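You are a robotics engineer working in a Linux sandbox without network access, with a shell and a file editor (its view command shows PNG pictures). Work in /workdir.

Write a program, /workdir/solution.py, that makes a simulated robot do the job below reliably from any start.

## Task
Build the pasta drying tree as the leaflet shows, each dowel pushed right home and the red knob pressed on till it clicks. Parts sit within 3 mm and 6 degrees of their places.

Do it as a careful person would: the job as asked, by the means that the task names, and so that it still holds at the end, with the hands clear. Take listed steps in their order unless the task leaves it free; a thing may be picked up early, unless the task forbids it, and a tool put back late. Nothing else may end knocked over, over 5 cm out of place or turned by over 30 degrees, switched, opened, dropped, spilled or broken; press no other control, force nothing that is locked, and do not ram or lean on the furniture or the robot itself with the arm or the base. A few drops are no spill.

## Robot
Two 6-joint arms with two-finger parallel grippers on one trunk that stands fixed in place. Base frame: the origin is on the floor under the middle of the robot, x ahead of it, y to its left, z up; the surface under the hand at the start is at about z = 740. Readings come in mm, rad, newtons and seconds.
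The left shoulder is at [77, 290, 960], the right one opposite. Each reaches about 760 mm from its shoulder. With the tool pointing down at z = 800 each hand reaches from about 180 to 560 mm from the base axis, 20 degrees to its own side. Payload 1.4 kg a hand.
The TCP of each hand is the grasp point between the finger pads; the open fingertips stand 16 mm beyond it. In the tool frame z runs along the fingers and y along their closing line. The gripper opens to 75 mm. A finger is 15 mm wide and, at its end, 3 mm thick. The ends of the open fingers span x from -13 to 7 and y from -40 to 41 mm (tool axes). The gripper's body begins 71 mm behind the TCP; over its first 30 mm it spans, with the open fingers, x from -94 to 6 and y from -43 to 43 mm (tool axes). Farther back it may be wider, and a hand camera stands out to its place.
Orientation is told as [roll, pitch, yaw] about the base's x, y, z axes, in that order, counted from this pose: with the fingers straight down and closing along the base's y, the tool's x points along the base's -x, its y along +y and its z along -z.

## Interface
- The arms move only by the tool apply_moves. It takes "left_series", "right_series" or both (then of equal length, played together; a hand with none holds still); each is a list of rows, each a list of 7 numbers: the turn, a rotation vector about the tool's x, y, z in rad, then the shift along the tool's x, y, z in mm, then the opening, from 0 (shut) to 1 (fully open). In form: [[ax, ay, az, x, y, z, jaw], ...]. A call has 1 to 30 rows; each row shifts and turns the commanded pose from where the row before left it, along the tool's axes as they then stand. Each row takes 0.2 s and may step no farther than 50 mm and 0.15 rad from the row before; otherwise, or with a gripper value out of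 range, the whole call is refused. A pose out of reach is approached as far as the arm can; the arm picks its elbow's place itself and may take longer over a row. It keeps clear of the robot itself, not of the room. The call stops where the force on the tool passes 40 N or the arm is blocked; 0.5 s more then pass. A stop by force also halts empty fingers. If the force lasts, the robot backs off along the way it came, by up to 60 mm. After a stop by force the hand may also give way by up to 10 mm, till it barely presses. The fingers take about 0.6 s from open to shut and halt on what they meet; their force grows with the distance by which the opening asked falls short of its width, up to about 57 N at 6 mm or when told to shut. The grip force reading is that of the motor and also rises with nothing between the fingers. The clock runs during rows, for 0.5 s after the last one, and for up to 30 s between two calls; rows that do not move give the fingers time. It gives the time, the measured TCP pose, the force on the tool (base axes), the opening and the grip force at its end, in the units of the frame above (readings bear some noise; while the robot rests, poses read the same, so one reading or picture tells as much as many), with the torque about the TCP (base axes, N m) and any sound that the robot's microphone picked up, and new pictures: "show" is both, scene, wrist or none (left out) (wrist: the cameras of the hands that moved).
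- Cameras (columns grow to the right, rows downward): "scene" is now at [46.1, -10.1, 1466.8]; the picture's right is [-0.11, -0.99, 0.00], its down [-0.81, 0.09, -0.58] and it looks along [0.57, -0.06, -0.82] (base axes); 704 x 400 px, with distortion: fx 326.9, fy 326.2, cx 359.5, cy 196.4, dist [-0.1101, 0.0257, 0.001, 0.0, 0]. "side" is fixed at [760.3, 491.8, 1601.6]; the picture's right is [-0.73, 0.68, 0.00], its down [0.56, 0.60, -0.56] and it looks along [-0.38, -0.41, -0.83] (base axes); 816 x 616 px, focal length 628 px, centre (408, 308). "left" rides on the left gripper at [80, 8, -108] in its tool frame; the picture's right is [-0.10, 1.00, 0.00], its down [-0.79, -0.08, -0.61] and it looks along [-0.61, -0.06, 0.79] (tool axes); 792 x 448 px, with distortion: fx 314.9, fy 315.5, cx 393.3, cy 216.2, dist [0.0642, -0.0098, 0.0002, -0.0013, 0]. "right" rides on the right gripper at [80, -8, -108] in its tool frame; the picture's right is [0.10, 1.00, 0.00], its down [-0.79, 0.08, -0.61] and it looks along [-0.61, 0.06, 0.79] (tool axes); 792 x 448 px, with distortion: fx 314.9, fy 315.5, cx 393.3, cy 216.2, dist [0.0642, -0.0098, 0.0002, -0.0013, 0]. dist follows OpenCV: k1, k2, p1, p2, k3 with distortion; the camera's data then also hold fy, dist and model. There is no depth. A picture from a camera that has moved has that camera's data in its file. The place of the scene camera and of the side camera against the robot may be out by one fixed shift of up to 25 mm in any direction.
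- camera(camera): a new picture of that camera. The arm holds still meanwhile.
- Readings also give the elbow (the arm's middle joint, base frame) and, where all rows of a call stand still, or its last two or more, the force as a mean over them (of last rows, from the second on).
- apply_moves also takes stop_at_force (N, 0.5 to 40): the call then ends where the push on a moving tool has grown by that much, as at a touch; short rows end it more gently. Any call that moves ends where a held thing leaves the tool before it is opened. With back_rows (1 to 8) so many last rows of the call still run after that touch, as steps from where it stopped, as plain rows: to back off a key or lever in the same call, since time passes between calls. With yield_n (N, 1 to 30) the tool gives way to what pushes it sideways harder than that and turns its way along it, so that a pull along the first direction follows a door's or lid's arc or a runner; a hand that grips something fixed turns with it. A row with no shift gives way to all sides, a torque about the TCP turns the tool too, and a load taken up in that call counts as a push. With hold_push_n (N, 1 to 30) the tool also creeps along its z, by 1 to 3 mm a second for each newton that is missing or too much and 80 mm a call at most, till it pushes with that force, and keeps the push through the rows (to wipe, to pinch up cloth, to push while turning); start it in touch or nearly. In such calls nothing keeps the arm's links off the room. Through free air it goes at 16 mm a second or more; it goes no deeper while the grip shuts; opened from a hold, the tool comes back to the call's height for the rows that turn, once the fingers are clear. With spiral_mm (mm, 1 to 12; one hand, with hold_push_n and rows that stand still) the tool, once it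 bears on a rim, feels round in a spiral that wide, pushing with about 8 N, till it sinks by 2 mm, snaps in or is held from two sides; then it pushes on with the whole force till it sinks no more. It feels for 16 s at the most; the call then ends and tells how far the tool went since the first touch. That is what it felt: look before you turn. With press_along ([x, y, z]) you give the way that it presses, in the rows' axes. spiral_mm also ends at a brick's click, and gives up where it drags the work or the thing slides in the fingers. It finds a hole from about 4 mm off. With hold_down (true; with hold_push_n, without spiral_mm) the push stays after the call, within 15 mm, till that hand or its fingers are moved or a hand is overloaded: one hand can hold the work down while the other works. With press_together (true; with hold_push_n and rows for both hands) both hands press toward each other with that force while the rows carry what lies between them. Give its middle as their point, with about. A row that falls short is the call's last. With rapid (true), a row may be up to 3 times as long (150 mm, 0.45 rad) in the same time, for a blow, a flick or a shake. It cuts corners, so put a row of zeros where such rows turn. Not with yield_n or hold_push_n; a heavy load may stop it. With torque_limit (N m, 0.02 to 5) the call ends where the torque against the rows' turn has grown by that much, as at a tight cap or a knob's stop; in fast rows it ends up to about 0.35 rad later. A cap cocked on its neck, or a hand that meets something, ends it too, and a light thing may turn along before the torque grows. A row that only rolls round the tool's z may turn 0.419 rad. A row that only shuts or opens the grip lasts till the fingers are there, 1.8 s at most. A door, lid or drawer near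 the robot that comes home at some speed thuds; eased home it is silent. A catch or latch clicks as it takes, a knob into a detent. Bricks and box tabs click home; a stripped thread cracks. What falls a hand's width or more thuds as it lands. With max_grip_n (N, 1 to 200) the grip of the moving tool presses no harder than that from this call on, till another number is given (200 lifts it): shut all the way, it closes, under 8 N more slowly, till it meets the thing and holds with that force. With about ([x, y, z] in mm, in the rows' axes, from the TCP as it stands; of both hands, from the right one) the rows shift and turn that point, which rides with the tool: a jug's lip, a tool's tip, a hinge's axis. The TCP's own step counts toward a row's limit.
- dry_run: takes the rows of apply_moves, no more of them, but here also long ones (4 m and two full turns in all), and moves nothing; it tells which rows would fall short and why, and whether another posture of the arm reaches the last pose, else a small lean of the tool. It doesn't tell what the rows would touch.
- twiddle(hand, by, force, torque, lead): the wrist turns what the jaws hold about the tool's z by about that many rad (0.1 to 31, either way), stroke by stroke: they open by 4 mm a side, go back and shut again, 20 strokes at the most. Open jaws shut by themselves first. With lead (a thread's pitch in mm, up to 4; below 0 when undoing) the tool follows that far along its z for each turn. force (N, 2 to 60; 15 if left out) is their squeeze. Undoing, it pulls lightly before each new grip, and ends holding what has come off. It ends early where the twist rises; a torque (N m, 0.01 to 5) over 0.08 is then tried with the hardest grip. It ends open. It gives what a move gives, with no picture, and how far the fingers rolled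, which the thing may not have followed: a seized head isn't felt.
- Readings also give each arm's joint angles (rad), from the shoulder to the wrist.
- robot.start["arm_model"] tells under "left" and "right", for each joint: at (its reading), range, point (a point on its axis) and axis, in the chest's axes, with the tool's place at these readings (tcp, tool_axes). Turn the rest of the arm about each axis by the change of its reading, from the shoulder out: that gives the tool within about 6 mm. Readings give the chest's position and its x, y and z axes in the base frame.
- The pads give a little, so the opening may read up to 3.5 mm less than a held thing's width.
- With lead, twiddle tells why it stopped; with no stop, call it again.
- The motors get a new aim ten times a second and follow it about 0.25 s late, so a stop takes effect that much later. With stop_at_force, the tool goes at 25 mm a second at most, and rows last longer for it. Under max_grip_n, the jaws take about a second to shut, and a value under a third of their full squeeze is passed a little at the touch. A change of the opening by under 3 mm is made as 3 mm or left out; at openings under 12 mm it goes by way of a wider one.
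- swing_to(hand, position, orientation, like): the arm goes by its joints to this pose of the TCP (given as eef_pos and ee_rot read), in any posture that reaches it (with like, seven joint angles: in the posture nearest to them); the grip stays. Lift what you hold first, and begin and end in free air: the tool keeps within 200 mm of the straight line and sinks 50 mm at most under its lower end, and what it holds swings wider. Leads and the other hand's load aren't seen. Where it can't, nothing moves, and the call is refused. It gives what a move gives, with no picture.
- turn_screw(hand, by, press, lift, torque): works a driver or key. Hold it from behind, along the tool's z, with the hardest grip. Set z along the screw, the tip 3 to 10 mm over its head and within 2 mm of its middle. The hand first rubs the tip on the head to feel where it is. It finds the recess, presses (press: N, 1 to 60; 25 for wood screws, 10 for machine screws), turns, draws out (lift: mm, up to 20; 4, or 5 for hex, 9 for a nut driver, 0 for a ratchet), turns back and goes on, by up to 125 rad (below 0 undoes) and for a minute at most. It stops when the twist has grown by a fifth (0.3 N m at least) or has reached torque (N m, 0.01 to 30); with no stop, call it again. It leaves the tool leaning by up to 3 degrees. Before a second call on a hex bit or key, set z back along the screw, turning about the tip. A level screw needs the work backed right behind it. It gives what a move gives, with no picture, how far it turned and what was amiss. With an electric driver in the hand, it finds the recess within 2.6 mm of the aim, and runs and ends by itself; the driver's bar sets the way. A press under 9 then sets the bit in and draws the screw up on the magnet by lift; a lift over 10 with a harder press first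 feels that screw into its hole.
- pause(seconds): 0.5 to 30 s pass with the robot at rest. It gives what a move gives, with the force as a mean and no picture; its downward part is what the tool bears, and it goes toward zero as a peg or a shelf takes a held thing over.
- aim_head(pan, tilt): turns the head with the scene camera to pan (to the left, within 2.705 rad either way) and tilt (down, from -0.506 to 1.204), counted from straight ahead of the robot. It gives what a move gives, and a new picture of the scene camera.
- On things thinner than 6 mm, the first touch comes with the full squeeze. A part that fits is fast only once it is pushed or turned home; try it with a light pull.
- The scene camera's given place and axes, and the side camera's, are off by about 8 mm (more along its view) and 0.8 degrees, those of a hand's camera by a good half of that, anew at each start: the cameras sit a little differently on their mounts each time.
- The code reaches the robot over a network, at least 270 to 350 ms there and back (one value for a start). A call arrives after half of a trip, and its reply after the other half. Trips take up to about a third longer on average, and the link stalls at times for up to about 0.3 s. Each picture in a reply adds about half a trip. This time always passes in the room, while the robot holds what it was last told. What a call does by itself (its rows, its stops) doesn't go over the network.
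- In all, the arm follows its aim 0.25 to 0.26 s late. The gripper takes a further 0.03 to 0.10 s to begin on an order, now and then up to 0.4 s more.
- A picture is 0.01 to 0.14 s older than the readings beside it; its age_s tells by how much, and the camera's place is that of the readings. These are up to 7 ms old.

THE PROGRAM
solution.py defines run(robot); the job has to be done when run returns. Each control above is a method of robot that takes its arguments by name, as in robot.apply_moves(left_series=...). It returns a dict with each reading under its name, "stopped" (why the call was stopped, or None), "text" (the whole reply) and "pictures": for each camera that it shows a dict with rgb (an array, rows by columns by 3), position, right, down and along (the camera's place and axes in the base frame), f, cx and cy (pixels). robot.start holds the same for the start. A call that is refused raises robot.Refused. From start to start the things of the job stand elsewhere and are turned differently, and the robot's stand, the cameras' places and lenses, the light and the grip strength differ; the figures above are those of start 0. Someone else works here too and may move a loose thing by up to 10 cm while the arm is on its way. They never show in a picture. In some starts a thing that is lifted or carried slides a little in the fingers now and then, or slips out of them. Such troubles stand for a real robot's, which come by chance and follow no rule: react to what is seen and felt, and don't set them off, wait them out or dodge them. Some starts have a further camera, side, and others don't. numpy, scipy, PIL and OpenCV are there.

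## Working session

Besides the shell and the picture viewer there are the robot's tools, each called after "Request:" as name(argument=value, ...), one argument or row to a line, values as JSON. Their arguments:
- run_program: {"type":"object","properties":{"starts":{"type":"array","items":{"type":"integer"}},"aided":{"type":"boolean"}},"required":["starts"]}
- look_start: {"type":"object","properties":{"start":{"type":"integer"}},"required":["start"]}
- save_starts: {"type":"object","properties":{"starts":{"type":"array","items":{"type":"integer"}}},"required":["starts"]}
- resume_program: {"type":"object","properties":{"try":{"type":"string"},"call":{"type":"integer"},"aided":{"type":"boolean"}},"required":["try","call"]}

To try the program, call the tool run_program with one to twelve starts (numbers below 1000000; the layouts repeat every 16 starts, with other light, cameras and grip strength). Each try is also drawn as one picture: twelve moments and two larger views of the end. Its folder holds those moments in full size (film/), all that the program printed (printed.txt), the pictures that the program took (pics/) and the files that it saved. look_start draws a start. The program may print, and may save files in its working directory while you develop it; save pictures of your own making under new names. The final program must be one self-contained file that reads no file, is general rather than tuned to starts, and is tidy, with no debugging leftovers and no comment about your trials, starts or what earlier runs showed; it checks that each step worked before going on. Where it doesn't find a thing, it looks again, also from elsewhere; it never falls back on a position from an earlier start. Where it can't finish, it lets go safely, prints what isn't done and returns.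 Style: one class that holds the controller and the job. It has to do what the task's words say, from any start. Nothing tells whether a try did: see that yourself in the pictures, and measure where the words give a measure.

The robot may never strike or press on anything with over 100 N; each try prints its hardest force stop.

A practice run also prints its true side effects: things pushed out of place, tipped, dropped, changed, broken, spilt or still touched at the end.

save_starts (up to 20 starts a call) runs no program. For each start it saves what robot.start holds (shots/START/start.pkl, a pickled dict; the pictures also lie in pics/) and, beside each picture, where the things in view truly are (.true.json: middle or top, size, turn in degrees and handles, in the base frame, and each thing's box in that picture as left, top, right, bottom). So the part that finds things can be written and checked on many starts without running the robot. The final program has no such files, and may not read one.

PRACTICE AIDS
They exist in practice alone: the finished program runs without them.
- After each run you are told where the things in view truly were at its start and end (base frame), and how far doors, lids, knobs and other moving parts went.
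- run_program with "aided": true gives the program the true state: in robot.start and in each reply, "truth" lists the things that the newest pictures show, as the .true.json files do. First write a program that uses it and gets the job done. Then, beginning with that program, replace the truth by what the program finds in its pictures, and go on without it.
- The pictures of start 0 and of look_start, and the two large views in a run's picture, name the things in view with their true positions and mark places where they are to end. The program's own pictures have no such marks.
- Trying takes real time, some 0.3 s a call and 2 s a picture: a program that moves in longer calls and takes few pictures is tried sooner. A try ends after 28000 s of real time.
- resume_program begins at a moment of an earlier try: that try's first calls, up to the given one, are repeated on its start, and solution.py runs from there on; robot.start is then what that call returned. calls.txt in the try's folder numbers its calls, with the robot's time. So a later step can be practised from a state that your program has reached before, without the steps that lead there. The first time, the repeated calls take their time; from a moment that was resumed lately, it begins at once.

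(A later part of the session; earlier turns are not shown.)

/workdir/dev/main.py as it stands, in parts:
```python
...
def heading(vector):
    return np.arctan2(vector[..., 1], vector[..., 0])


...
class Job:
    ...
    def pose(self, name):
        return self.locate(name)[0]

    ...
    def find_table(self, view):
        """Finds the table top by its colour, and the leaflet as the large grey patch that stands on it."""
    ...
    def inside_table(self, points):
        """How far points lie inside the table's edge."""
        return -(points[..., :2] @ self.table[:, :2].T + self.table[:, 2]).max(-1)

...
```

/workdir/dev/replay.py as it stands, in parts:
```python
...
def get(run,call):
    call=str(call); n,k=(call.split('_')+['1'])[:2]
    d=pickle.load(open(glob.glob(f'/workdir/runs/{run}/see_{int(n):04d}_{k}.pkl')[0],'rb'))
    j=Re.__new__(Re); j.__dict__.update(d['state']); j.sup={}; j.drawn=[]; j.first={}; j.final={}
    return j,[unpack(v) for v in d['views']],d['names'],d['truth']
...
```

```bash
cd /workdir/dev; cat replay.py t10.py survey_test.py t7.py; cat script_drop4.py; cat debug.py; cat rs.sh build.sh; ls /workdir; ls /workdir/runs | head -100
```

```text
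"""replay.py RUN CALL[_k] ... : redoes a look with the present code and draws it to /tmp/m.png"""
import sys,glob,time
from off import *
class Re(Job):
    def fit(s,sights):
        super().fit(sights)
        for x in sights:
            if len(x.picks): x.hits=(x.trust/(1+(x.errors/2)**4)).max(1)>0.25
    def support(s,name,sights):
        v=s.sup[name]=super().support(name,sights); s.first.setdefault(name,[Box(view=x.view,pixels=x.line.pixels,hits=x.hits) for x in sights]); s.final[name]=[Box(view=x.view,pixels=x.line.pixels,hits=x.hits) for x in sights]; return v
def unpack(v):
    v=Box(**v); v.image=cv2.imdecode(v.image,1).astype(np.float32)
    red,_,blue=np.moveaxis(np.log(v.image+15),-1,0); v.tone=red-blue+0.5*np.minimum(blue,4.3); return v
def get(run,call):
    call=str(call); n,k=(call.split('_')+['1'])[:2]
    d=pickle.load(open(glob.glob(f'/workdir/runs/{run}/see_{int(n):04d}_{k}.pkl')[0],'rb'))
    j=Re.__new__(Re); j.__dict__.update(d['state']); j.sup={}; j.drawn=[]; j.first={}; j.final={}
    return j,[unpack(v) for v in d['views']],d['names'],d['truth']
def draw(j,views,z=2):
    out=[]
    for view in views:
        im=cv2.resize(np.clip(view.image,0,255).astype(np.uint8),None,fx=z,fy=z,interpolation=cv2.INTER_CUBIC)
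        for xs in j.final.values():
            for x in xs:
                if x.view is view:
                    for p,hit in zip(x.pixels,x.hits):
                        cv2.circle(im,tuple(int(v) for v in np.round(((p+0.5)*z-0.5)*16)),14,(0,255,0) if hit else (255,0,255),-1,cv2.LINE_AA,4)
        out.append(im if view.camera=='scene' else im[::-1,::-1])
    return out
def show(ims,cols=2,width=1740):
    w=width//cols; h=int(w*448/792); W=np.zeros((h*((len(ims)+cols-1)//cols),w*cols,3),np.uint8)
    for k,im in enumerate(ims): W[h*(k//cols):h*(k//cols+1),w*(k%cols):w*(k%cols+1)]=cv2.resize(np.ascontiguousarray(im),(w,h),interpolation=cv2.INTER_AREA)
    cv2.imwrite('/tmp/m.png',W[...,::-1])
def misses(j):
    return ' | '.join(f"{n} {j.miss(n,(JOINS[n].base if n in JOINS else 'drilled'),j.seats[n])[:3].round(1)}" for n in j.seats if n in j.things())
if __name__=='__main__':
    ims=[]
    for call in sys.argv[2:]:
        j,views,names,truth=get(sys.argv[1],call); t=time.time()
        seen=j.see(views,names)
        print(call,f'{time.time()-t:.1f}s',' '.join(f'{n.replace("dowel ","d")}={100*v:.0f}' for n,v in sorted(j.sup.items())))
        ims+=draw(j,views)
    show(ims,2 if len(ims)>1 else 1,1740 if len(ims)>1 else 1400)
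from replay import *
ims=[]
x,y=np.meshgrid(np.arange(100,1100,10.),np.arange(-900,900,10.))
for d in sorted(glob.glob('/workdir/runs/04[0-4]_*')):
    f=sorted(glob.glob(d+'/see_*_1.pkl'))[0]; run=d.split('/')[-1]
    j,v,n,t=get(run,f[-10:-6]); ins=j.inside_table(np.stack([x,y],-1))>0
    worst=min(j.inside_table(np.array(e['centre'])) for e in t if e['name'] in('dowel','top knob','cross bar','plain post','drilled post','pegged foot bar'))
    if worst<25: print(run,round(worst),x[ins].min(),x[ins].max(),y[ins].min(),y[ins].max())
    if run=='044_start39':
        im=np.clip(v[0].image,0,255).astype(np.uint8).copy(); P=np.c_[x[ins],y[ins],np.full(ins.sum(),740.)][::3]
        for p in project(v[0],carry(inverse(j.pose('scene')),P)).round().astype(int):
            if 0<=p[1]<400 and 0<=p[0]<704: im[p[1],p[0]]=(0,255,0)
        ims.append(im)
show(ims,1,1100)
import sys,json,pickle,time
from main import *
np.set_printoptions(precision=0,suppress=True,linewidth=200)
TRUE = {'pegged foot bar': 'foot', 'cross bar': 'cross', 'plain post': 'plain', 'drilled post': 'drilled', 'top knob': 'knob'}
for s in (map(int,sys.argv[1:]) if sys.argv[1:] else range(16)):
    st=pickle.load(open(f'/workdir/shots/{s}/start.pkl','rb')); T=json.load(open(f'/workdir/shots/{s}/pics/000_scene.true.json'))
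    T=T if isinstance(T,list) else T.get('things',T)
    t=time.time(); j=Job(Box(start=st)); v=view_of('scene',st['pictures']['scene']); j.values['neck']=v.given
    j.find_table(v); j.pick_out(v); out=[]
    for x in T:
        n=TRUE.get(x['name'])
        if n in j.things():
            e=length((j.pose(n)[:2,3]-x['centre'][:2]))
            if e>35: out.append(f'{n} off {e:.0f}')
    print(s,'lost',sorted(j.lost),out,f'{time.time()-t:.0f}s')
from replay import *
ims=[]
for a in sys.argv[1:]:
    run,c=a.split(':'); j,views,names,truth=get(run,c)
    for v in views:
        im=np.clip(v.image,0,255).astype(np.uint8); ims.append(im if v.camera=='scene' else im[::-1,::-1])
show(ims,3)
MAXFAIL = 12
RESUME = None
DROPS = ('dowel',)
LAST = 'dowel 4'


class Dropper(Debug):
    def travel(s, hand, goal):
        name = s.taken[hand].name.split()[0] if hand in s.taken else None
        done = s.__dict__.setdefault('drops', [])
        if name in DROPS and name not in done and len(s.placed) == 4:
            done.append(name)
            share = np.random.default_rng(int(abs(s.joints[hand][0]) * 1e6)).uniform(0.3, 0.9)
            corners = [s.joints[hand], *s.route(hand, goal)]
            way = s.paced(hand, s.aims(hand, np.linspace(corners[0], corners[1], 30)[1:]), 38)[:26]
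            k, real = int(share * len(way)), s.robot.robot
            class Open:
                def apply_moves(_, **series):
                    for row in series[f'{hand}_series'][k:]:
                        row[6] = min(1, (s.gap[hand] + 10) / 75)
                    return real.apply_moves(**series)
            s.robot.robot = Open()
            try:
                s.send({hand: way[:k + 3]})
            finally:
                s.robot.robot = real
            s.set_jaws(hand, 0.0)
            s.note('DROP', name, s.pose(f'{hand} hand')[:3, 3].round(), s.gap[hand])
            raise RuntimeError('test drop')
        super().travel(hand, goal)

    def bring(s, name, join, costs, hands):
        hand = super().bring(name, join, costs, hands)
        done = s.__dict__.setdefault('drops', [])
        if name in DOWELS and len(s.placed) == 5 and 'hole' not in done:
            done.append('hole')
            s.robot.apply_moves(**{f'{hand}_series': [[0] * 6 + [min(1, (s.gap[hand] + 8) / 75)]] * 4})
            s.set_jaws(hand, 0.0)
            s.note('DROP at hole', name, s.pose(f'{hand} hand')[:3, 3].round(), s.gap[hand])
        return hand

    def survey(s):
        super().survey()
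        s.note('LYING', [(t['name'], t['centre'], t['yaw'], t['tilt']) for t in s.robot.truth or []
                         if t['name'] != 'dowel' and t['tilt'] > 5 or t['name'] == 'dowel' and abs(t['centre'][2] - 761) > 1.5],
               [(n, carry(s.pose(n), KINDS[n].middle).round(), s.pose(n)[:3, 2].round(2)) for n in s.loose() if n in s.unchecked and (
                   n in POSTS and s.pose(n)[2, 2] < 0.5 or n in DOWELS and s.pose(n)[2, 3] < 757)], s.missing())


def run(robot):
    j = Dropper(robot, RESUME and RESUME[0])
    steps = j.steps(); labels = [l for l, _ in steps]
    steps = steps[:labels.index(LAST) + 1]
    if RESUME:
        label = RESUME[1].lstrip('!'); j.fails = 0
        steps = steps[labels.index(label):]
        if RESUME[1][0] == '!':
            steps = [('recover', lambda: Job.recover(j))] + steps
    j.steps = lambda: steps
    try:
        j.run()
    except SystemExit:
        pass

import pickle, time, traceback, resource
np.set_printoptions(precision=2, suppress=True, linewidth=200)
TRUE = {'pegged foot bar': 'foot', 'cross bar': 'cross', 'plain post': 'plain', 'drilled post': 'drilled', 'top knob': 'knob'}


class Spy:
    def __init__(s, robot, job):
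        s.robot, s.job, s.start, s.calls, s.Refused, s.pics = robot, job, robot.start, 0, robot.Refused, []
        s.truth, s.clock = robot.start.get('truth'), 0

    def __getattr__(s, name):
        def call(**k):
            r = getattr(s.robot, name)(**k)
            s.calls += 1
            s.clock = r.get('clock', s.clock)
            if r.get('truth'):
                s.truth = r['truth']
            for cam, p in r.get('pictures', {}).items():
                s.pics.append((s.calls, cam))
                if False:
                    pickle.dump(dict(picture=p, truth=r.get('truth'), state=s.job.state()), open(f'pic_{s.job.base + s.calls:04d}_{cam}.pkl', 'wb'))
            if r.get('stopped') or any(w in r.get('text', '').lower() for w in ('sound', 'click', 'thud', 'heard', 'short')):
                s.job.note('TEXT', [l for l in r['text'].split('\n') if not l.startswith(('left_', 'right_', 'chest', 'head', 'clock', 'left joints', 'right joints'))])
            return r
        return call


class Debug(Job):
    def __init__(s, robot, path=None):
        s.file, s.base = open('notes.txt', 'w'), 0
        if path:
            s.robot = Spy(robot, s); s.restore('/workdir/runs/' + path)
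        else:
            super().__init__(Spy(robot, s))

    def state(s):
        return {k: v for k, v in s.__dict__.items() if k not in ('robot', 'file', 'recover', 'steps')}

    def checkpoint(s, tag):
        if not hasattr(s, 'aim'): return
        state = s.state(); state['base'] = s.base + s.robot.calls
        pickle.dump(state, open(f'state_{state["base"]:04d}.pkl', 'wb'))
        s.note('CHECKPOINT', tag)

    def restore(s, path):
        s.__dict__.update(pickle.load(open(path, 'rb')))

    def note(s, *a):
        print(f'[{s.base + s.robot.calls} {s.robot.clock:.0f}s]', *a, file=s.file, flush=True)

    def support(s, name, sights):
        v = s.sup[name] = super().support(name, sights)
        return v

    def see(s, views, names=None):
        t = time.time(); s.sup = {}
        n = s.base + s.robot.calls; s.count = s.count + 1 if s.__dict__.get('seen_at') == n else 1; s.seen_at = n
        packed = [{**vars(v), 'tone': None, 'image': cv2.imencode('.png', np.clip(v.image + 0.5, 0, 255).astype(np.uint8), [16, 1])[1]} for v in views]
        pickle.dump(dict(state=s.state(), views=packed, names=names, truth=s.robot.truth), open(f'see_{n:04d}_{s.count}.pkl', 'wb'))
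        seen = super().see(views, names)
        s.note('see', ''.join(v.camera[0] for v in views), ' '.join(f'{n.replace("dowel ", "d")}={100*v:.0f}' for n, v in sorted(s.sup.items())),
               'MISSED' * any(v <= FOUND for v in seen.values()), *[n.replace('dowel ', 'd') for n in seen if seen[n] <= FOUND], f'{time.time() - t:.1f}s')
        return seen

    def follow(s, names, *cameras):
        s.asked = names; before = {n: s.values[n] for n in names}
        missing = super().follow(names, *cameras); s.asked = None
        for n in names:
            d = twist_of(inverse(before[n]) @ s.values[n])
            if length(d * (1, 1, 1, 80, 80, 0)) > 5 and s.parents[n]:
                s.note('SLID', n, d[:3].round(1), np.degrees(d[3:]).round(1), f'{s.sup.get(n, -1):.2f}')
        return missing

    def refit(s, name, views):
        s.merits = []; t = time.time(); v = super().refit(name, views)
        s.note('refit', name, f'{v:.2f} merit', ' '.join(f'{100*m:.0f}' for m in s.merits), f'{time.time() - t:.1f}s')
        return v

    def merit(s, sights):
        s.__dict__.setdefault('merits', []).append(Job.merit(sights)); return s.merits[-1]

    def tow(s, name):
        s.note('TOW', name); super().tow(name); s.note('true', [t for t in s.robot.truth or [] if TRUE.get(t['name']) == name])

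    def miss(s, name, base, place):
        m = super().miss(name, base, place)
        if name in DOWELS:
            R = (s.pose(base) @ place)[:3, :3]; U = np.c_[Z, np.cross(R[:, 2], Z), R[:, 2]].T @ R
        else:
            U = np.eye(3)
        text = f'miss {name} {(U @ m[:3]).round(1)} {np.degrees(U @ m[3:]).round(1)}'
        if text != s.__dict__.get('said'):
            s.note(text); s.said = text
        return m

    def attempt(s, label, step):
        s.note('STEP', label); s.checkpoint(label); t = time.time()
        def traced(f):
            def g():
                try:
                    f()
                except Exception as e:
                    s.fails = s.__dict__.get('fails', 0) + 1
                    s.note('FAIL', label, repr(e), ' < '.join(f'{x.name}:{x.lineno}' for x in traceback.extract_tb(e.__traceback__)[:0:-1][:7]))
                    s.checkpoint('failed')
                    if s.fails > MAXFAIL or not isinstance(e, RuntimeError):
                        raise SystemExit
                    raise
            return g
        s.recover = traced(lambda: Job.recover(s))
        ok = super().attempt(label, traced(step))
        del s.recover
        s.note('DONE', label, ok, f'{time.time() - t:.0f}s real', f'{time.process_time():.0f}s cpu', f'{resource.getrusage(0).ru_maxrss // 1024}MB')
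        return ok

    def take_hold(s, name, plan):
        g = plan.grip
        d = f'p{np.degrees(np.arcsin(-g[2,2])):.0f}@{g[2,3]:.0f}' if name in DOWELS else f'p{np.degrees(np.arccos(-g[2,2])):.0f} {g[:3,3].round()}'
        s.note('GRIP', name, plan.hand, d, f'cost {plan.cost:.1f}')
        super().take_hold(name, plan)
        s.note('gap', s.gap[plan.hand])

    def lean(s, postures, point, forces):
        super().lean(postures, point, forces)
        if any(length(f) for f in forces.values()):
            s.note('lean', ' '.join(f'{h} {length(f):.0f} felt {s.force[h] @ unit(f + 1e-9):.0f} err {np.abs(s.aim[h] - s.joints[h]).max():.2f}' for h, f in forces.items()))

    def feel(s, name, base):
        z = super().feel(name, base)
        s.note('true', s.depth(name, base))
        return z

    def depth(s, name, base):
        T = s.robot.truth or []
        post = [t for t in T if t['name'] == 'drilled post']
        if name in DOWELS and post:
            mine = carry(s.pose(name), DOWEL.middle)
            d = min((t for t in T if t['name'] == 'dowel'), key=lambda t: length(t['centre'] - mine), default=None)
            return d and f"r {length((np.array(d['centre']) - post[0]['centre'])[:2]):.1f} tilt {d['tilt']} post {post[0]['centre']} {post[0]['tilt']}"
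        return s.true(name, base)

    def true(s, name, base='foot'):
        T = {TRUE.get(t['name']): t for t in s.robot.truth or []}
        if name in T and base in T:
            return f"{np.array(T[name]['centre']) - T[base]['centre']} z{T[name]['foot_top_z']} yaw{T[name]['yaw'] - T[base]['yaw']} tilt{T[name]['tilt']}"

    def errors(s):
        out = []
        for t in s.robot.truth or []:
            name = TRUE.get(t['name'])
            if name in s.things():
                P = s.pose(name); c = carry(P, np.array([0, 0, t['size'][2] / 2]))
                out.append(f"{name} {c - t['centre']} {wrapped(np.degrees(heading(P[:3, 0])) - t['yaw'], 360 if name == 'drilled' else 180):.1f} tilt{t['tilt']}")
        s.note('errors', ' | '.join(out))


exec(open('/workdir/dev/script.py').read())
#!/bin/bash
# rs.sh RUN CALL LABEL : build for resuming; without arguments a whole run
cd /workdir/dev; cp ${S:-script_run}.py script.py
[ -n "$1" ] && sed -i "s|^RESUME = None|RESUME = ('$1/state_$(printf %04d $2).pkl', '$3')|" script.py
./build.sh debug
#!/bin/bash
# build.sh [debug]
cd /workdir/dev
cat src/[1-8]*.py > main.py
if [ "$1" = debug ]; then (cat main.py; grep -v '^exec(open' debug.py; cat script.py) > ../solution.py; else cat main.py src/9*.py > ../solution.py; fi
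dev
pics
runs
shots
solution.py
start0
039_start100
039_start101
039_start102
039_start103
039_start104
039_start105
039_start106
039_start107
039_start108
039_start109
039_start110
039_start111
040_start0
040_start1
040_start10
040_start11
040_start111
040_start12
040_start13
040_start2
040_start5
040_start6
040_start7
040_start8
041_start0
041_start1
041_start10
041_start11
041_start12
041_start13
041_start2
041_start3
041_start4
041_start5
041_start7
041_start8
042_start0
042_start1
042_start10
042_start11
042_start13
042_start2
042_start3
042_start4
042_start5
042_start6
042_start7
042_start8
043_start0
043_start1
043_start10
043_start11
043_start13
043_start2
043_start3
043_start4
043_start5
043_start6
043_start7
043_start8
044_start32
044_start33
044_start35
044_start37
044_start38
044_start39
044_start40
044_start41
044_start42
044_start43
044_start44
044_start46
```

```bash
cd /workdir/dev; cat src/[1-8]*.py > main.py; cat off.py; ls /workdir/runs/039_start100 /workdir/runs/039_start100/pics | head -40; cat > t11.py <<'EOF'
from replay import *
x,y=np.meshgrid(np.arange(100,1100,10.),np.arange(-900,900,10.))
ims=[]
for d in sorted(glob.glob('/workdir/runs/04[0-4]_*')):
    fs=sorted(glob.glob(d+'/see_*_1.pkl'))
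    if not fs: continue
    f=fs[0]; run=d.split('/')[-1]
    j,v,n,t=get(run,f[-10:-6])
    if v[0].camera!='scene': print(run,'not scene'); continue
    old=j.inside_table(np.stack([x,y],-1))>0; oldleaf=j.pose('leaflet') if 'leaflet' in j.values else None
    j.find_table(v[0]); ins=j.inside_table(np.stack([x,y],-1))>0
    worst=min(j.inside_table(np.array(e['centre'])) for e in t if e['name'] in('dowel','top knob','cross bar','plain post','drilled post','pegged foot bar'))
    leaf=[e for e in t if 'leaf' in e['name']]
    L=j.pose('leaflet') if 'leaflet' in j.values else np.zeros((4,4))
    print(run,round(worst),x[ins].min(),x[ins].max(),y[ins].min(),y[ins].max(),'area',old.sum(),ins.sum(),'leaflet',L[:2,3].round(),round(np.degrees(heading(L[:3,0]))),leaf and (leaf[0]['centre'][:2],leaf[0]['yaw']))
EOF
python3 t11.py
```

```text
from main import *
import pickle
np.set_printoptions(precision=2,suppress=True,linewidth=200)
def load(path):
    j=Job.__new__(Job); j.__dict__.update(pickle.load(open('/workdir/runs/'+path,'rb'))); return j
/workdir/runs/039_start100:
calls.txt
film
film.png
pics
printed.txt
solution.py

/workdir/runs/039_start100/pics:
000_left.json
000_left.png
000_right.json
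000_right.png
000_scene.json
000_scene.png
000_side.json
000_side.png
002_left.json
002_left.png
005_left.json
005_left.png
007_right.json
007_right.png
010_right.json
010_right.png
011_scene.json
011_scene.png
012_scene.json
012_scene.png
015_right.json
015_right.png
017_right.json
017_right.png
020_right.json
020_right.png
022_right.json
022_right.png
032_right.json
032_right.png
035_right.jsonTraceback (most recent call last):
  File "/workdir/dev/t11.py", line 11, in <module>
    j.find_table(v[0]); ins=j.inside_table(np.stack([x,y],-1))>0
    ~~~~~~~~~~~~^^^^^^
  File "/workdir/dev/main.py", line 960, in find_table
    self.spot('leaflet', frame(patch[fronts[:, best]].mean(0)) @ spin(Z, angles[best]) @ shift(x=-10), view)
    ~~~~~~~~~^^^^^^^^^^^^^^^^^^^^^^^^^^^^^^^^^^^^^^^^^^^^^^^^^^^^^^^^^^^^^^^^^^^^^^^^^^^^^^^^^^^^^^^^^^^^^^^
  File "/workdir/dev/main.py", line 1034, in spot
    leans = (fallen or self.has_fallen(name) or name in POSTS and not stands(pose)) and self.touches(name, pose)
                       ~~~~~~~~~~~~~~~^^^^^^
  File "/workdir/dev/main.py", line 990, in has_fallen
    return name in self.left_at and (name in self.dropped or name in self.seats)
                   ^^^^^^^^^^^^
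AttributeError: 'Re' object has no attribute 'left_at'
```

```bash
cd /workdir/dev; sed -i "s/j=Re.__new__(Re); j.__dict__.update(d\['state'\])/j=Re.__new__(Re); j.left_at,j.dropped,j.refuted={},set(),[]; j.__dict__.update(d['state'])/" replay.py; python3 t11.py
```

```text
040_start0 48 240.0 960.0 -650.0 590.0 area 9188 9092 leaflet [720. 189.] 7 []
040_start1 111 170.0 860.0 -620.0 600.0 area 8580 8579 leaflet [635. 255.] -1 []
040_start10 19 260.0 970.0 -490.0 750.0 area 8423 8424 leaflet [698. 496.] 5 []
040_start11 68 240.0 960.0 -540.0 700.0 area 8727 8728 leaflet [722. 457.] -7 []
040_start111 51 200.0 910.0 -500.0 740.0 area 8508 8507 leaflet [659. 463.] 7 []
040_start12 30 220.0 940.0 -570.0 680.0 area 9139 9140 leaflet [672. 309.] -1 []
040_start13 66 170.0 870.0 -520.0 680.0 area 8234 8127 leaflet [614. 380.] -1 []
040_start2 59 130.0 830.0 -590.0 630.0 area 7888 7886 leaflet [575. 390.] -1 []
040_start5 32 200.0 920.0 -670.0 570.0 area 9051 9048 leaflet [640. 234.] -11 []
040_start6 94 290.0 1000.0 -650.0 560.0 area 8189 8197 leaflet [733. 298.] 1 []
040_start7 25 210.0 940.0 -660.0 600.0 area 9312 9312 leaflet [677. 234.] 7 []
040_start8 77 140.0 820.0 -560.0 640.0 area 7691 7654 leaflet [563. 316.] -1 []
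041_start0 48 240.0 960.0 -650.0 590.0 area 9120 9092 leaflet [720. 189.] 7 []
041_start1 111 170.0 860.0 -620.0 600.0 area 8580 8580 leaflet [635. 255.] -1 []
041_start10 19 260.0 970.0 -490.0 750.0 area 8423 8424 leaflet [698. 496.] 5 []
041_start11 68 240.0 960.0 -540.0 700.0 area 8718 8718 leaflet [722. 457.] -7 []
041_start12 30 220.0 940.0 -570.0 680.0 area 9139 9139 leaflet [671. 312.] -1 []
041_start13 63 170.0 860.0 -520.0 680.0 area 8220 8021 leaflet [614. 381.] -1 []
041_start2 59 130.0 830.0 -590.0 630.0 area 7888 7885 leaflet [575. 390.] -1 []
041_start3 72 280.0 980.0 -620.0 580.0 area 8475 8478 leaflet [714. 253.] -1 []
041_start4 46 180.0 860.0 -550.0 660.0 area 7942 7942 leaflet [593. 355.] -7 []
041_start5 32 200.0 920.0 -670.0 570.0 area 9055 9060 leaflet [640. 235.] -11 []
041_start7 25 210.0 940.0 -660.0 600.0 area 9311 9340 leaflet [678. 234.] 7 []
041_start8 77 140.0 820.0 -560.0 640.0 area 7702 7651 leaflet [565. 303.] -1 []
042_start0 48 240.0 960.0 -650.0 590.0 area 9120 9092 leaflet [720. 189.] 7 []
042_start1 111 170.0 860.0 -620.0 600.0 area 8579 8580 leaflet [635. 255.] -1 []
042_start10 19 260.0 970.0 -490.0 740.0 area 8423 8381 leaflet [699. 499.] 5 []
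042_start11 67 240.0 960.0 -540.0 700.0 area 8728 8719 leaflet [721. 454.] -7 []
042_start13 62 180.0 860.0 -520.0 680.0 area 8037 7960 leaflet [614. 383.] -1 []
042_start2 59 130.0 830.0 -590.0 630.0 area 7888 7884 leaflet [575. 390.] -1 []
042_start3 72 280.0 980.0 -620.0 580.0 area 8475 8478 leaflet [714. 253.] -1 []
042_start4 46 180.0 860.0 -550.0 660.0 area 7942 7943 leaflet [593. 353.] -7 []
042_start5 32 200.0 920.0 -670.0 570.0 area 9048 9048 leaflet [640. 235.] -11 []
042_start6 94 290.0 1000.0 -650.0 560.0 area 8210 8197 leaflet [733. 298.] 1 []
042_start7 25 210.0 940.0 -660.0 600.0 area 9341 9339 leaflet [678. 232.] 7 []
042_start8 77 140.0 820.0 -560.0 640.0 area 7846 7654 leaflet [565. 303.] -1 []
043_start0 48 240.0 960.0 -650.0 590.0 area 9191 9092 leaflet [719. 189.] 7 []
043_start1 111 170.0 860.0 -620.0 600.0 area 8580 8580 leaflet [635. 259.] -1 []
043_start10 19 260.0 970.0 -490.0 740.0 area 8423 8381 leaflet [699. 499.] 5 []
043_start11 67 240.0 960.0 -540.0 700.0 area 8727 8719 leaflet [721. 454.] -7 []
043_start13 62 180.0 870.0 -520.0 680.0 area 8037 8036 leaflet [614. 380.] -1 []
043_start2 59 130.0 830.0 -590.0 630.0 area 7930 7886 leaflet [574. 393.] -1 []
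043_start3 72 280.0 980.0 -620.0 580.0 area 8448 8480 leaflet [714. 255.] -1 []
043_start4 46 180.0 860.0 -550.0 660.0 area 7942 7942 leaflet [593. 353.] -7 []
043_start5 32 200.0 920.0 -670.0 570.0 area 9048 9048 leaflet [640. 237.] -11 []
043_start6 94 290.0 1000.0 -650.0 560.0 area 8209 8199 leaflet [731. 287.] 1 []
043_start7 25 210.0 940.0 -660.0 600.0 area 9311 9341 leaflet [677. 235.] 7 []
043_start8 77 140.0 820.0 -560.0 640.0 area 7557 7641 leaflet [565. 298.] -1 []
044_start32 69 220.0 940.0 -690.0 540.0 area 8931 8931 leaflet [686. 164.] 7 []
044_start33 93 180.0 870.0 -600.0 580.0 area 8217 8219 leaflet [635. 255.] -1 []
044_start35 48 300.0 1030.0 -620.0 620.0 area 9148 9148 leaflet [764. 270.] -1 []
044_start37 38 200.0 900.0 -690.0 530.0 area 8678 8675 leaflet [629. 193.] -11 []
044_start38 84 300.0 1010.0 -650.0 560.0 area 8210 8210 leaflet [737. 300.] 3 []
044_start39 78 160.0 850.0 -600.0 620.0 area 5742 8500 leaflet [606. 265.] 7 []
044_start40 54 170.0 860.0 -560.0 680.0 area 8300 8300 leaflet [594. 416.] 1 []
044_start41 80 280.0 970.0 -500.0 690.0 area 8061 8060 leaflet [732. 404.] 1 []
044_start42 39 240.0 980.0 -480.0 790.0 area 8973 8974 leaflet [703. 539.] 3 []
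044_start43 104 210.0 910.0 -560.0 660.0 area 8281 8304 leaflet [680. 403.] -7 []
044_start44 80 170.0 860.0 -540.0 680.0 area 8519 8521 leaflet [609. 333.] -3 []
044_start46 73 300.0 1020.0 -520.0 710.0 area 8388 8477 leaflet [746. 475.] -1 []
```

```bash
cd /workdir/runs; for s in 32 33 35 37 38 39 40 41 42 43 44 46; do echo "== $s"; grep -E "FAIL|DROP|LYING|TOW" 044_start$s/notes.txt | awk '/DROP/{f=1} f' | cut -c1-330 | head -12; done
```

```text
== 32
[276 532s] DROP dowel [355. 209. 873.] 0.0
[276 532s] FAIL dowel 2 RuntimeError('test drop') travel:2202 < bring:1802 < bring:2206 < mount:1810 < add_dowel:1891
[285 556s] LYING [('dowel', [441.0, 30.0, 907.0], -119.0, 23)] [] []
[403 784s] DROP at hole dowel 7 [358. 131. 946.] 0.0
[403 784s] FAIL dowel 3 RuntimeError('the dowel has slipped out') check_load:1549 < mount:1814 < add_dowel:1891
[414 811s] LYING [('dowel', [479.0, -21.0, 907.0], -165.0, 23), ('dowel', [440.0, 30.0, 922.0], 61.0, 45), ('dowel', [365.0, 111.0, 773.0], -71.0, 157)] [] []
[421 840s] FAIL dowel 3 RuntimeError('the dowel is not where it was') inspect:1430 < recover:1989 < <lambda>:2127
[424 855s] LYING [('dowel', [479.0, -21.0, 907.0], -165.0, 23), ('dowel', [440.0, 30.0, 922.0], 61.0, 45), ('dowel', [365.0, 111.0, 773.0], -71.0, 157)] [] []
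[578 1148s] LYING [('dowel', [470.0, -82.0, 907.0], 151.0, 23), ('dowel', [477.0, -18.0, 922.0], 17.0, 45), ('dowel', [436.0, 32.0, 937.0], -119.0, 157), ('dowel', [373.0, 39.0, 952.0], -74.0, 30)] [] []
== 33
[273 463s] DROP dowel [394. 255. 853.] 0.0
[273 463s] FAIL dowel 2 RuntimeError('test drop') travel:2202 < bring:1802 < bring:2206 < mount:1810 < add_dowel:1891
[282 484s] LYING [('dowel', [436.0, 18.0, 908.0], 59.0, 15), ('dowel', [379.0, 307.0, 771.0], -118.0, 22)] [('dowel 7', array([398., 317., 748.]), array([0.47, 0.88, 0.02]))] []
[309 536s] FAIL dowel 2 RuntimeError('the robot cut a move short') send:1255 < slide:1285 < let_go:1579 < set_down:1603 < put_aside:1645 < clear_site:1915 < add_dowel:1886
[310 538s] FAIL dowel 2 RuntimeError('the robot cut a move short') send:1255 < slide:1285 < withdraw:1341 < recover:1985 < <lambda>:2127
[313 552s] LYING [('dowel', [436.0, 18.0, 908.0], 59.0, 15), ('dowel', [402.0, 192.0, 745.0], -180.0, 23)] [('dowel 7', array([407., 190., 745.]), array([-1.,  0., -0.]))] []
[444 786s] DROP at hole dowel 5 [363. 124. 941.] 0.0
[444 786s] FAIL dowel 3 RuntimeError('the dowel has slipped out') check_load:1549 < mount:1814 < add_dowel:1891
[455 814s] LYING [('dowel', [474.0, -32.0, 908.0], 13.0, 15), ('dowel', [435.0, 20.0, 924.0], 59.0, 8), ('dowel', [365.0, 94.0, 773.0], 108.0, 69)] [('dowel 5', array([383.,  92., 752.]), array([-0.45,  0.89,  0.01]))] []
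[641 1140s] LYING [('dowel', [464.0, -95.0, 907.0], -30.0, 15), ('dowel', [472.0, -30.0, 923.0], 16.0, 8), ('dowel', [433.0, 20.0, 938.0], 60.0, 97), ('dowel', [369.0, 29.0, 953.0], 105.0, 15)] [] []
== 35
[244 442s] DROP dowel [407. 177. 899.] 0.0
[244 442s] FAIL dowel 2 RuntimeError('test drop') travel:2202 < bring:1802 < bring:2206 < mount:1810 < add_dowel:1891
[253 463s] LYING [('dowel', [478.0, 31.0, 907.0], 64.0, 45), ('dowel', [344.0, 284.0, 747.0], -168.0, 47)] [('dowel 3', array([347., 283., 742.]), array([0.98, 0.21, 0.01]))] []
[257 475s] TOW dowel 3
[257 475s] FAIL dowel 2 RuntimeError('no hand reaches the dowel') tow:1673 < tow:2100 < put_aside:1646 < clear_site:1915 < add_dowel:1886
[260 493s] LYING [('dowel', [478.0, 31.0, 907.0], 64.0, 45), ('dowel', [344.0, 284.0, 747.0], -168.0, 47)] [('dowel 3', array([349., 281., 746.]), array([ 0.98,  0.19, -0.  ]))] []
[264 504s] TOW dowel 3
[264 504s] FAIL dowel 2 RuntimeError('no hand reaches the dowel') tow:1673 < tow:2100 < put_aside:1646 < clear_site:1915 < add_dowel:1886
[267 522s] LYING [('dowel', [478.0, 31.0, 907.0], 64.0, 45), ('dowel', [344.0, 284.0, 747.0], -168.0, 47)] [('dowel 3', array([346., 280., 745.]), array([ 0.98,  0.19, -0.  ]))] []
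[271 533s] TOW dowel 3
[271 533s] FAIL dowel 2 RuntimeError('no hand reaches the dowel') tow:1673 < tow:2100 < put_aside:1646 < clear_site:1915 < add_dowel:1886
[274 550s] LYING [('dowel', [478.0, 31.0, 907.0], 64.0, 45), ('dowel', [344.0, 284.0, 747.0], -168.0, 47)] [('dowel 3', array([346., 280., 746.]), array([ 0.98,  0.19, -0.  ]))] []
== 37
[299 498s] DROP dowel [357. 145. 915.] 0.0
[299 498s] FAIL dowel 2 RuntimeError('test drop') travel:2202 < bring:1802 < bring:2206 < mount:1810 < add_dowel:1891
[308 521s] LYING [('dowel', [436.0, 28.0, 910.0], -120.0, 15)] [('dowel 5', array([358., 193., 766.]), array([0.  , 0.99, 0.1 ]))] []
[402 689s] DROP at hole dowel 7 [354. 128. 949.] 0.0
[402 689s] FAIL dowel 3 RuntimeError('the dowel has slipped out') check_load:1549 < mount:1814 < add_dowel:1891
[413 715s] LYING [('dowel', [475.0, -19.0, 909.0], -166.0, 15), ('dowel', [438.0, 32.0, 922.0], -122.0, 135), ('dowel', [441.0, 121.0, 745.0], -68.0, 135)] [('dowel 7', array([447., 114., 745.]), array([-0.35,  0.94,  0.01]))] []
[591 1028s] LYING [('dowel', [468.0, -84.0, 908.0], 149.0, 15), ('dowel', [478.0, -21.0, 922.0], -167.0, 135), ('dowel', [439.0, 31.0, 938.0], -121.0, 163), ('dowel', [376.0, 41.0, 955.0], -76.0, 15)] [] []
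== 38
[269 479s] DROP dowel [402.  83. 920.] 0.0
[269 479s] FAIL dowel 2 RuntimeError('test drop') travel:2202 < bring:1802 < bring:2206 < mount:1810 < add_dowel:1891
[278 502s] LYING [('dowel', [492.0, -31.0, 907.0], -121.0, 23), ('dowel', [453.0, 116.0, 759.0], -68.0, 108)] [('dowel 7', array([450., 128., 746.]), array([-0.45,  0.89, -0.01]))] []
[323 639s] FAIL dowel 2 RuntimeError('the dowel is not where it was') confirm:1470 < take_hold:1530 < take_hold:2137 < pick_up:1567 < fetch:1691 < bring:1800 < bring:2206
[327 648s] FAIL dowel 2 RuntimeError('the drilled post is not where it was') confirm:1470 < release_tree:1860 < give_back:1963 < recover:1984 < <lambda>:2127
[335 688s] LYING [('dowel', [472.0, -111.0, 907.0], -74.0, 23), ('dowel', [422.0, -300.0, 745.0], -31.0, 128)] [('dowel 7', array([ 592., -100.,  741.]), array([-0.25,  0.97,  0.01]))] []
[349 744s] FAIL dowel 2 RuntimeError('the dowel is not where it was') confirm:1470 < take_hold:1528 < take_hold:2137 < pick_up:1567 < put_aside:1644 < clear_site:1915 < add_dowel:1886
[352 755s] LYING [('dowel', [472.0, -111.0, 907.0], -74.0, 23), ('dowel', [422.0, -300.0, 745.0], -31.0, 128)] [('dowel 7', array([ 593., -106.,  736.]), array([-0.26,  0.96,  0.02]))] []
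[366 814s] FAIL dowel 2 RuntimeError('the dowel is not where it was') confirm:1470 < take_hold:1528 < take_hold:2137 < pick_up:1567 < put_aside:1644 < clear_site:1915 < add_dowel:1886
[369 826s] LYING [('dowel', [472.0, -111.0, 907.0], -74.0, 23), ('dowel', [422.0, -300.0, 745.0], -31.0, 128)] [('dowel 7', array([ 593., -105.,  737.]), array([-0.27,  0.96,  0.03]))] []
[375 853s] FAIL dowel 2 RuntimeError('the dowel is not where it was') inspect:1430 < recover:1989 < <lambda>:2127
== 39
[336 647s] DROP dowel [345. 263. 847.] 0.0
[336 647s] FAIL dowel 2 RuntimeError('test drop') travel:2202 < bring:1802 < bring:2206 < mount:1810 < add_dowel:1891
[360 714s] LYING [('dowel', [436.0, 25.0, 909.0], 59.0, 15), ('dowel', [349.0, 301.0, 771.0], -142.0, 112)] [] ['dowel 2', 'dowel 6']
[381 752s] FAIL dowel 2 RuntimeError('stopped in row 6 (left hand): the held thing left the tool; the commanded pose is now the measured one') send:1255 < slide:1285 < nudge:1290 < pick_up:1569 < fetch:1691 < bring:1800 < bring:2206
[405 819s] LYING [('dowel', [436.0, 25.0, 909.0], 59.0, 15), ('dowel', [366.0, 277.0, 765.0], -139.0, 96)] [('dowel 2', array([323., 311., 760.]), array([0.05, 1.  , 0.08])), ('dowel 4', array([380., 273., 765.]), array([0.74, 0.65, 0.19]))] ['dowel 6']
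[447 900s] FAIL dowel 2 RuntimeError('the dowel is not where it was') confirm:1470 < take_hold:1528 < take_hold:2137 < pick_up:1567 < fetch:1691 < bring:1800 < bring:2206
[469 964s] LYING [('dowel', [436.0, 25.0, 909.0], 59.0, 15), ('dowel', [340.0, 136.0, 745.0], -149.0, 68)] [('dowel 4', array([350., 130., 745.]), array([-0.87, -0.5 ,  0.  ]))] ['dowel 6']
[556 1125s] DROP at hole dowel 4 [358. 110. 954.] 0.0
[556 1125s] FAIL dowel 3 RuntimeError('the dowel has slipped out') check_load:1549 < mount:1814 < add_dowel:1891
[582 1199s] LYING [('dowel', [471.0, -31.0, 909.0], 14.0, 15), ('dowel', [361.0, 109.0, 769.0], 106.0, 90), ('dowel', [433.0, 21.0, 923.0], 59.0, 75)] [('dowel 4', array([383., 103., 745.]), array([-0.39,  0.92, -0.  ]))] ['dowel 6']
[618 1286s] FAIL dowel 3 RuntimeError('the robot cut a move short') send:1255 < travel:1278 < travel:2203 < take_hold:1527 < take_hold:2137 < pick_up:1567 < fetch:1691
[641 1351s] LYING [('dowel', [471.0, -31.0, 909.0], 14.0, 15), ('dowel', [363.0, 166.0, 745.0], -179.0, 90), ('dowel', [433.0, 21.0, 923.0], 59.0, 75)] [('dowel 4', array([374., 159., 745.]), array([ 1., -0.,  0.]))] ['dowel 6']
== 40
[274 517s] DROP dowel [372. 282. 853.] 0.0
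[274 517s] FAIL dowel 2 RuntimeError('test drop') travel:2202 < bring:1802 < bring:2206 < mount:1810 < add_dowel:1891
[283 538s] LYING [('dowel', [439.0, 39.0, 907.0], 63.0, 45), ('dowel', [482.0, 188.0, 745.0], -153.0, 18)] [('dowel 6', array([492., 177., 737.]), array([ 0.91,  0.42, -0.03]))] []
[414 772s] DROP at hole dowel 7 [350. 132. 944.] 0.0
[414 772s] FAIL dowel 3 RuntimeError('the dowel has slipped out') check_load:1549 < mount:1814 < add_dowel:1891
[425 799s] LYING [('dowel', [482.0, -8.0, 907.0], 17.0, 45), ('dowel', [441.0, 42.0, 923.0], 62.0, 6), ('dowel', [325.0, 138.0, 765.0], 121.0, 88)] [('dowel 7', array([331., 131., 750.]), array([-0.56,  0.83, -0.02]))] []
[601 1108s] LYING [('dowel', [476.0, -69.0, 907.0], -29.0, 45), ('dowel', [483.0, -6.0, 923.0], 16.0, 6), ('dowel', [443.0, 45.0, 938.0], 61.0, 75), ('dowel', [380.0, 53.0, 954.0], 105.0, 15)] [] []
== 41
[422 817s] DROP dowel [450. 296. 841.] 0.0
[422 817s] FAIL dowel 2 RuntimeError('test drop') travel:2202 < bring:1802 < bring:2206 < mount:1810 < add_dowel:1891
[443 878s] LYING [('dowel', [461.0, 25.0, 908.0], 60.0, 15), ('dowel', [441.0, 388.0, 764.0], -98.0, 68)] [] []
[555 1094s] DROP at hole dowel 6 [378. 128. 942.] 0.0
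[555 1094s] FAIL dowel 3 RuntimeError('the dowel has slipped out') check_load:1549 < mount:1814 < add_dowel:1891
[566 1121s] LYING [('dowel', [498.0, -22.0, 908.0], 15.0, 15), ('dowel', [458.0, 30.0, 922.0], 60.0, 135), ('dowel', [353.0, 118.0, 767.0], 117.0, 44)] [('dowel 6', array([368., 114., 745.]), array([-0.54,  0.84, -0.01]))] []
[639 1285s] FAIL dowel 3 RuntimeError('the dowel is not where it was') confirm:1470 < feel:1734 < feel:2146 < mount:1823 < add_dowel:1891
[646 1309s] LYING [('dowel', [497.0, -22.0, 908.0], 15.0, 15), ('dowel', [460.0, 29.0, 922.0], 59.0, 135), ('dowel', [351.0, 147.0, 763.0], 104.0, 67)] [('dowel 6', array([364., 140., 746.]), array([-0.32,  0.95, -0.01]))] []
[656 1344s] FAIL dowel 3 RuntimeError('the dowel is not where it was') confirm:1470 < take_hold:1530 < take_hold:2137 < pick_up:1567 < put_aside:1644 < clear_site:1915 < add_dowel:1886
[659 1356s] LYING [('dowel', [497.0, -22.0, 908.0], 15.0, 15), ('dowel', [460.0, 29.0, 922.0], 59.0, 135), ('dowel', [351.0, 147.0, 763.0], 104.0, 67)] [('dowel 6', array([364., 139., 746.]), array([-0.32,  0.95, -0.01]))] []
[818 1670s] LYING [('dowel', [487.0, -85.0, 908.0], -30.0, 15), ('dowel', [497.0, -23.0, 922.0], 14.0, 135), ('dowel', [458.0, 29.0, 939.0], 59.0, 90), ('dowel', [392.0, 38.0, 952.0], 106.0, 30)] [] []
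== 42
== 43
[372 690s] DROP dowel [412. 290. 853.] 0.0
[372 690s] FAIL dowel 2 RuntimeError('test drop') travel:2202 < bring:1802 < bring:2206 < mount:1810 < add_dowel:1891
[381 712s] LYING [('dowel', [444.0, 28.0, 907.0], 59.0, 45), ('dowel', [438.0, 334.0, 771.0], -153.0, 0)] [('dowel 6', array([202., 224., 745.]), array([-0.,  1.,  0.]))] []
[386 730s] TOW dowel 6
[386 730s] FAIL dowel 2 RuntimeError('no hand reaches the dowel') tow:1673 < tow:2100 < put_aside:1646 < clear_site:1915 < add_dowel:1886
[391 758s] LYING [('dowel', [444.0, 28.0, 907.0], 59.0, 45), ('dowel', [438.0, 334.0, 771.0], -153.0, 0)] [('dowel 6', array([210., 222., 745.]), array([0.01, 1.  , 0.  ]))] []
[396 774s] TOW dowel 6
[396 774s] FAIL dowel 2 RuntimeError('no hand reaches the dowel') tow:1673 < tow:2100 < put_aside:1646 < clear_site:1915 < add_dowel:1886
[398 790s] LYING [('dowel', [444.0, 28.0, 907.0], 59.0, 45), ('dowel', [438.0, 334.0, 771.0], -153.0, 0)] [('dowel 6', array([202., 219., 745.]), array([-0., -1.,  0.]))] []
[403 806s] TOW dowel 6
[403 806s] FAIL dowel 2 RuntimeError('no hand reaches the dowel') tow:1673 < tow:2100 < put_aside:1646 < clear_site:1915 < add_dowel:1886
[408 835s] LYING [('dowel', [444.0, 28.0, 907.0], 59.0, 45), ('dowel', [438.0, 334.0, 771.0], -153.0, 0)] [('dowel 6', array([210., 222., 745.]), array([-0., -1.,  0.]))] []
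== 44
[310 592s] DROP dowel [471. 327. 910.] 0.0
[310 592s] FAIL dowel 2 RuntimeError('test drop') travel:2202 < bring:1802 < bring:2206 < mount:1810 < add_dowel:1891
[334 667s] LYING [('dowel', [435.0, 17.0, 907.0], 59.0, 29), ('dowel', [453.0, 372.0, 771.0], -142.0, 45)] [] ['dowel 4']
[408 810s] DROP at hole dowel 5 [357. 126. 942.] 0.0
[408 810s] FAIL dowel 3 RuntimeError('the dowel has slipped out') check_load:1549 < mount:1814 < add_dowel:1891
[428 866s] LYING [('dowel', [473.0, -35.0, 907.0], 14.0, 22), ('dowel', [435.0, 16.0, 922.0], 59.0, 29), ('dowel', [343.0, 113.0, 766.0], 116.0, 37)] [] []
[461 946s] TOW dowel 5
[461 946s] FAIL dowel 3 RuntimeError('no hand reaches the dowel') tow:1673 < tow:2100 < put_aside:1646 < clear_site:1915 < add_dowel:1886
[463 957s] LYING [('dowel', [473.0, -35.0, 907.0], 14.0, 22), ('dowel', [435.0, 16.0, 922.0], 59.0, 29), ('dowel', [403.0, 193.0, 745.0], 150.0, 67)] [('dowel 4', array([407., 196., 744.]), array([-0.87,  0.5 , -0.  ]))] []
[469 972s] TOW dowel 5
[469 972s] FAIL dowel 3 RuntimeError('no hand reaches the dowel') tow:1673 < tow:2100 < put_aside:1646 < clear_site:1915 < add_dowel:1886
[472 988s] LYING [('dowel', [473.0, -35.0, 907.0], 14.0, 22), ('dowel', [435.0, 16.0, 922.0], 59.0, 29), ('dowel', [403.0, 193.0, 745.0], 150.0, 67)] [('dowel 4', array([407., 196., 745.]), array([-0.87,  0.49, -0.  ]))] []
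== 46
[348 579s] DROP dowel [458. 349. 852.] 0.0
[348 579s] FAIL dowel 2 RuntimeError('test drop') travel:2202 < bring:1802 < bring:2206 < mount:1810 < add_dowel:1891
[366 626s] LYING [('dowel', [491.0, 2.0, 908.0], 57.0, 15), ('dowel', [456.0, 407.0, 759.0], -103.0, 68)] [] []
[445 796s] FAIL dowel 2 RuntimeError('the robot cut a move short') send:1255 < advance:1302 < enter:1758 < mount:1816 < add_dowel:1891
[458 826s] FAIL dowel 2 RuntimeError('the dowel is not where it was') confirm:1470 < set_down:1604 < give_back:1977 < recover:1984 < <lambda>:2127
[475 872s] LYING [('dowel', [537.0, -63.0, 907.0], 44.0, 15), ('dowel', [460.0, 382.0, 767.0], -70.0, 30), ('dowel', [405.0, 453.0, 768.0], -88.0, 0), ('dowel', [467.0, 428.0, 766.0], -80.0, 1)] [('dowel 5', array([393., 484., 753.]), array([-0.09,  1.  ,  0.02])), ('dowel 7', array([458., 463., 752.]), array([-0.19,  0.98, -0.0
[485 898s] FAIL dowel 2 RuntimeError('the dowel is not where it was') confirm:1470 < take_hold:1528 < take_hold:2137 < pick_up:1567 < put_aside:1644 < clear_site:1915 < add_dowel:1886
[488 906s] LYING [('dowel', [537.0, -63.0, 907.0], 44.0, 15), ('dowel', [460.0, 382.0, 767.0], -70.0, 30), ('dowel', [405.0, 453.0, 768.0], -88.0, 0), ('dowel', [467.0, 428.0, 766.0], -80.0, 1)] [('dowel 5', array([394., 486., 749.]), array([-0.1 ,  0.99,  0.03])), ('dowel 7', array([470., 469., 747.]), array([-0.21,  0.98, -0.0
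[497 932s] FAIL dowel 2 RuntimeError('the dowel is not where it was') confirm:1470 < take_hold:1528 < take_hold:2137 < pick_up:1567 < put_aside:1644 < clear_site:1915 < add_dowel:1886
[499 938s] LYING [('dowel', [537.0, -63.0, 907.0], 44.0, 15), ('dowel', [460.0, 382.0, 767.0], -70.0, 30), ('dowel', [405.0, 453.0, 768.0], -88.0, 0), ('dowel', [467.0, 428.0, 766.0], -80.0, 1)] [('dowel 5', array([391., 485., 752.]), array([-0.09,  1.  ,  0.02])), ('dowel 7', array([468., 467., 747.]), array([-0.21,  0.98, -0.0
[528 996s] TOW dowel 7
[528 996s] FAIL dowel 2 RuntimeError('no hand reaches the dowel') tow:1673 < tow:2100 < put_aside:1646 < clear_site:1915 < add_dowel:1886
```

```bash
cd /workdir/dev; cat droptest.py; python3 - <<'EOF'
from replay import *
j,v,n,t=get('044_start43',sorted(glob.glob('/workdir/runs/044_start43/see_*_1.pkl'))[0][-10:-6])
for e in t: print(e)
EOF
```

```text
"""droptest.py RUNGLOB : redoes the head's search for dropped parts on every saved survey picture"""
from replay import *
import os
TRUE = {'pegged foot bar': 'foot', 'cross bar': 'cross', 'plain post': 'plain', 'drilled post': 'drilled', 'top knob': 'knob'}
class T(Re):
    def search(s,view,tone,thing,way,fallen=False):
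        p,sc=super().search(view,tone,thing,way,fallen)
        if VERB: print('     cand',carry(p[0],thing.middle).round(),p[0][:3,2].round(1),round(sc[0],2))
        return p,sc
VERB='-v' in sys.argv
def cases(pattern):
  done=set()
  for f in sorted(glob.glob(f'/workdir/runs/{pattern}/see_*_1.pkl')):
    d=pickle.load(open(f,'rb')); st=d['state']
    lost=[n for n in ('cross','plain','drilled') if (n in st.get('dropped',()) or n in st['seats']) and n in st['lost'] and n not in st['placed']]
    if d['views'][0]['camera']!='scene' or not lost or not d['truth'] or 'foot' in st['lost']: continue
    t=[t for t in d['truth'] if TRUE.get(t['name'])==lost[0]]
    if not t or t[0]['centre'][2]<700: continue
    run=f.split('/')[-2]; key=(run,lost[0],str((np.array(t[0]['centre'])/8).round()))
    if key in done: continue
    done.add(key); yield run,int(f[-10:-6]),lost[0],t[0]
if __name__=='__main__':
  if not os.path.exists('/tmp/cases.pkl'): pickle.dump([c for p in ('040_*','041_*','042_*') for c in cases(p)],open('/tmp/cases.pkl','wb'))
  import fnmatch
  for run,call,n,t in pickle.load(open('/tmp/cases.pkl','rb')):
    if not any(fnmatch.fnmatch(f'{run}:{call}',a) for a in sys.argv[1:]): continue
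    j,views,names,truth=get(run,call); j.__class__=T; j.refuted=[]; j.left_at={n:np.array(t['centre'])+(100,100,100)}
    v=views[0]; t0=time.time(); j.doubt(j.see([v]),j.loose()); j.pick_out(v)
    mine=carry(j.pose(n),KINDS[n].middle) if n not in j.lost else None
    tilt=np.degrees(np.arccos(np.clip(j.pose(n)[2,2],-1,1)))
    ok=mine is not None and length(mine-t['centre'])<40 and abs(tilt-t['tilt'])<22
    print('OK ' if ok else 'BAD',f'{run}:{call}',n,None if mine is None else mine.round(),f'{tilt:.0f}',t['centre'],t['tilt'],f'sup {j.sup.get(n,-1):.2f} {time.time()-t0:.0f}s',flush=True)
{'name': 'pegged foot bar', 'centre': [585.0, -194.0, 768.0], 'size': [280.0, 50.0, 56.0], 'yaw': -6.0, 'tilt': 0, 'foot_top_z': [740.0, 796.0]}
{'name': 'cross bar', 'centre': [304.0, -257.0, 755.0], 'size': [50.0, 280.0, 30.0], 'yaw': -171.0, 'tilt': 0, 'foot_top_z': [740.0, 770.0]}
{'name': 'plain post', 'centre': [407.0, -93.0, 800.0], 'size': [40.0, 40.0, 121.0], 'yaw': 93.0, 'tilt': 0, 'foot_top_z': [740.0, 861.0]}
{'name': 'drilled post', 'centre': [565.0, -70.0, 828.0], 'size': [40.0, 40.0, 177.0], 'yaw': -4.0, 'tilt': 0, 'foot_top_z': [740.0, 917.0]}
{'name': 'dowel', 'centre': [335.0, 422.0, 761.0], 'size': [190.0, 10.0, 10.0], 'yaw': -110.0, 'tilt': 0, 'foot_top_z': [756.0, 766.0]}
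{'name': 'dowel', 'centre': [372.0, 409.0, 761.0], 'size': [190.0, 10.0, 10.0], 'yaw': -110.0, 'tilt': 0, 'foot_top_z': [756.0, 766.0]}
{'name': 'dowel', 'centre': [410.0, 395.0, 761.0], 'size': [190.0, 10.0, 10.0], 'yaw': -110.0, 'tilt': 0, 'foot_top_z': [756.0, 766.0]}
{'name': 'dowel', 'centre': [447.0, 381.0, 761.0], 'size': [190.0, 10.0, 10.0], 'yaw': -110.0, 'tilt': 0, 'foot_top_z': [756.0, 766.0]}
{'name': 'dowel', 'centre': [485.0, 368.0, 761.0], 'size': [190.0, 10.0, 10.0], 'yaw': -110.0, 'tilt': 0, 'foot_top_z': [756.0, 766.0]}
{'name': 'dowel', 'centre': [523.0, 354.0, 761.0], 'size': [190.0, 10.0, 10.0], 'yaw': -110.0, 'tilt': 0, 'foot_top_z': [756.0, 766.0]}
{'name': 'dowel', 'centre': [560.0, 340.0, 761.0], 'size': [190.0, 10.0, 10.0], 'yaw': -110.0, 'tilt': 0, 'foot_top_z': [756.0, 766.0]}
{'name': 'dowel', 'centre': [598.0, 327.0, 761.0], 'size': [190.0, 10.0, 10.0], 'yaw': -110.0, 'tilt': 0, 'foot_top_z': [756.0, 766.0]}
{'name': 'top knob', 'centre': [431.0, -295.0, 758.0], 'size': [31.0, 31.0, 37.0], 'yaw': 6.0, 'tilt': 0, 'foot_top_z': [740.0, 777.0]}
{'name': 'dowel rest', 'centre': [466.0, 374.0, 751.0], 'size': [144.0, 308.0, 23.0], 'yaw': -110.0, 'tilt': 0, 'foot_top_z': [740.0, 763.0]}
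```

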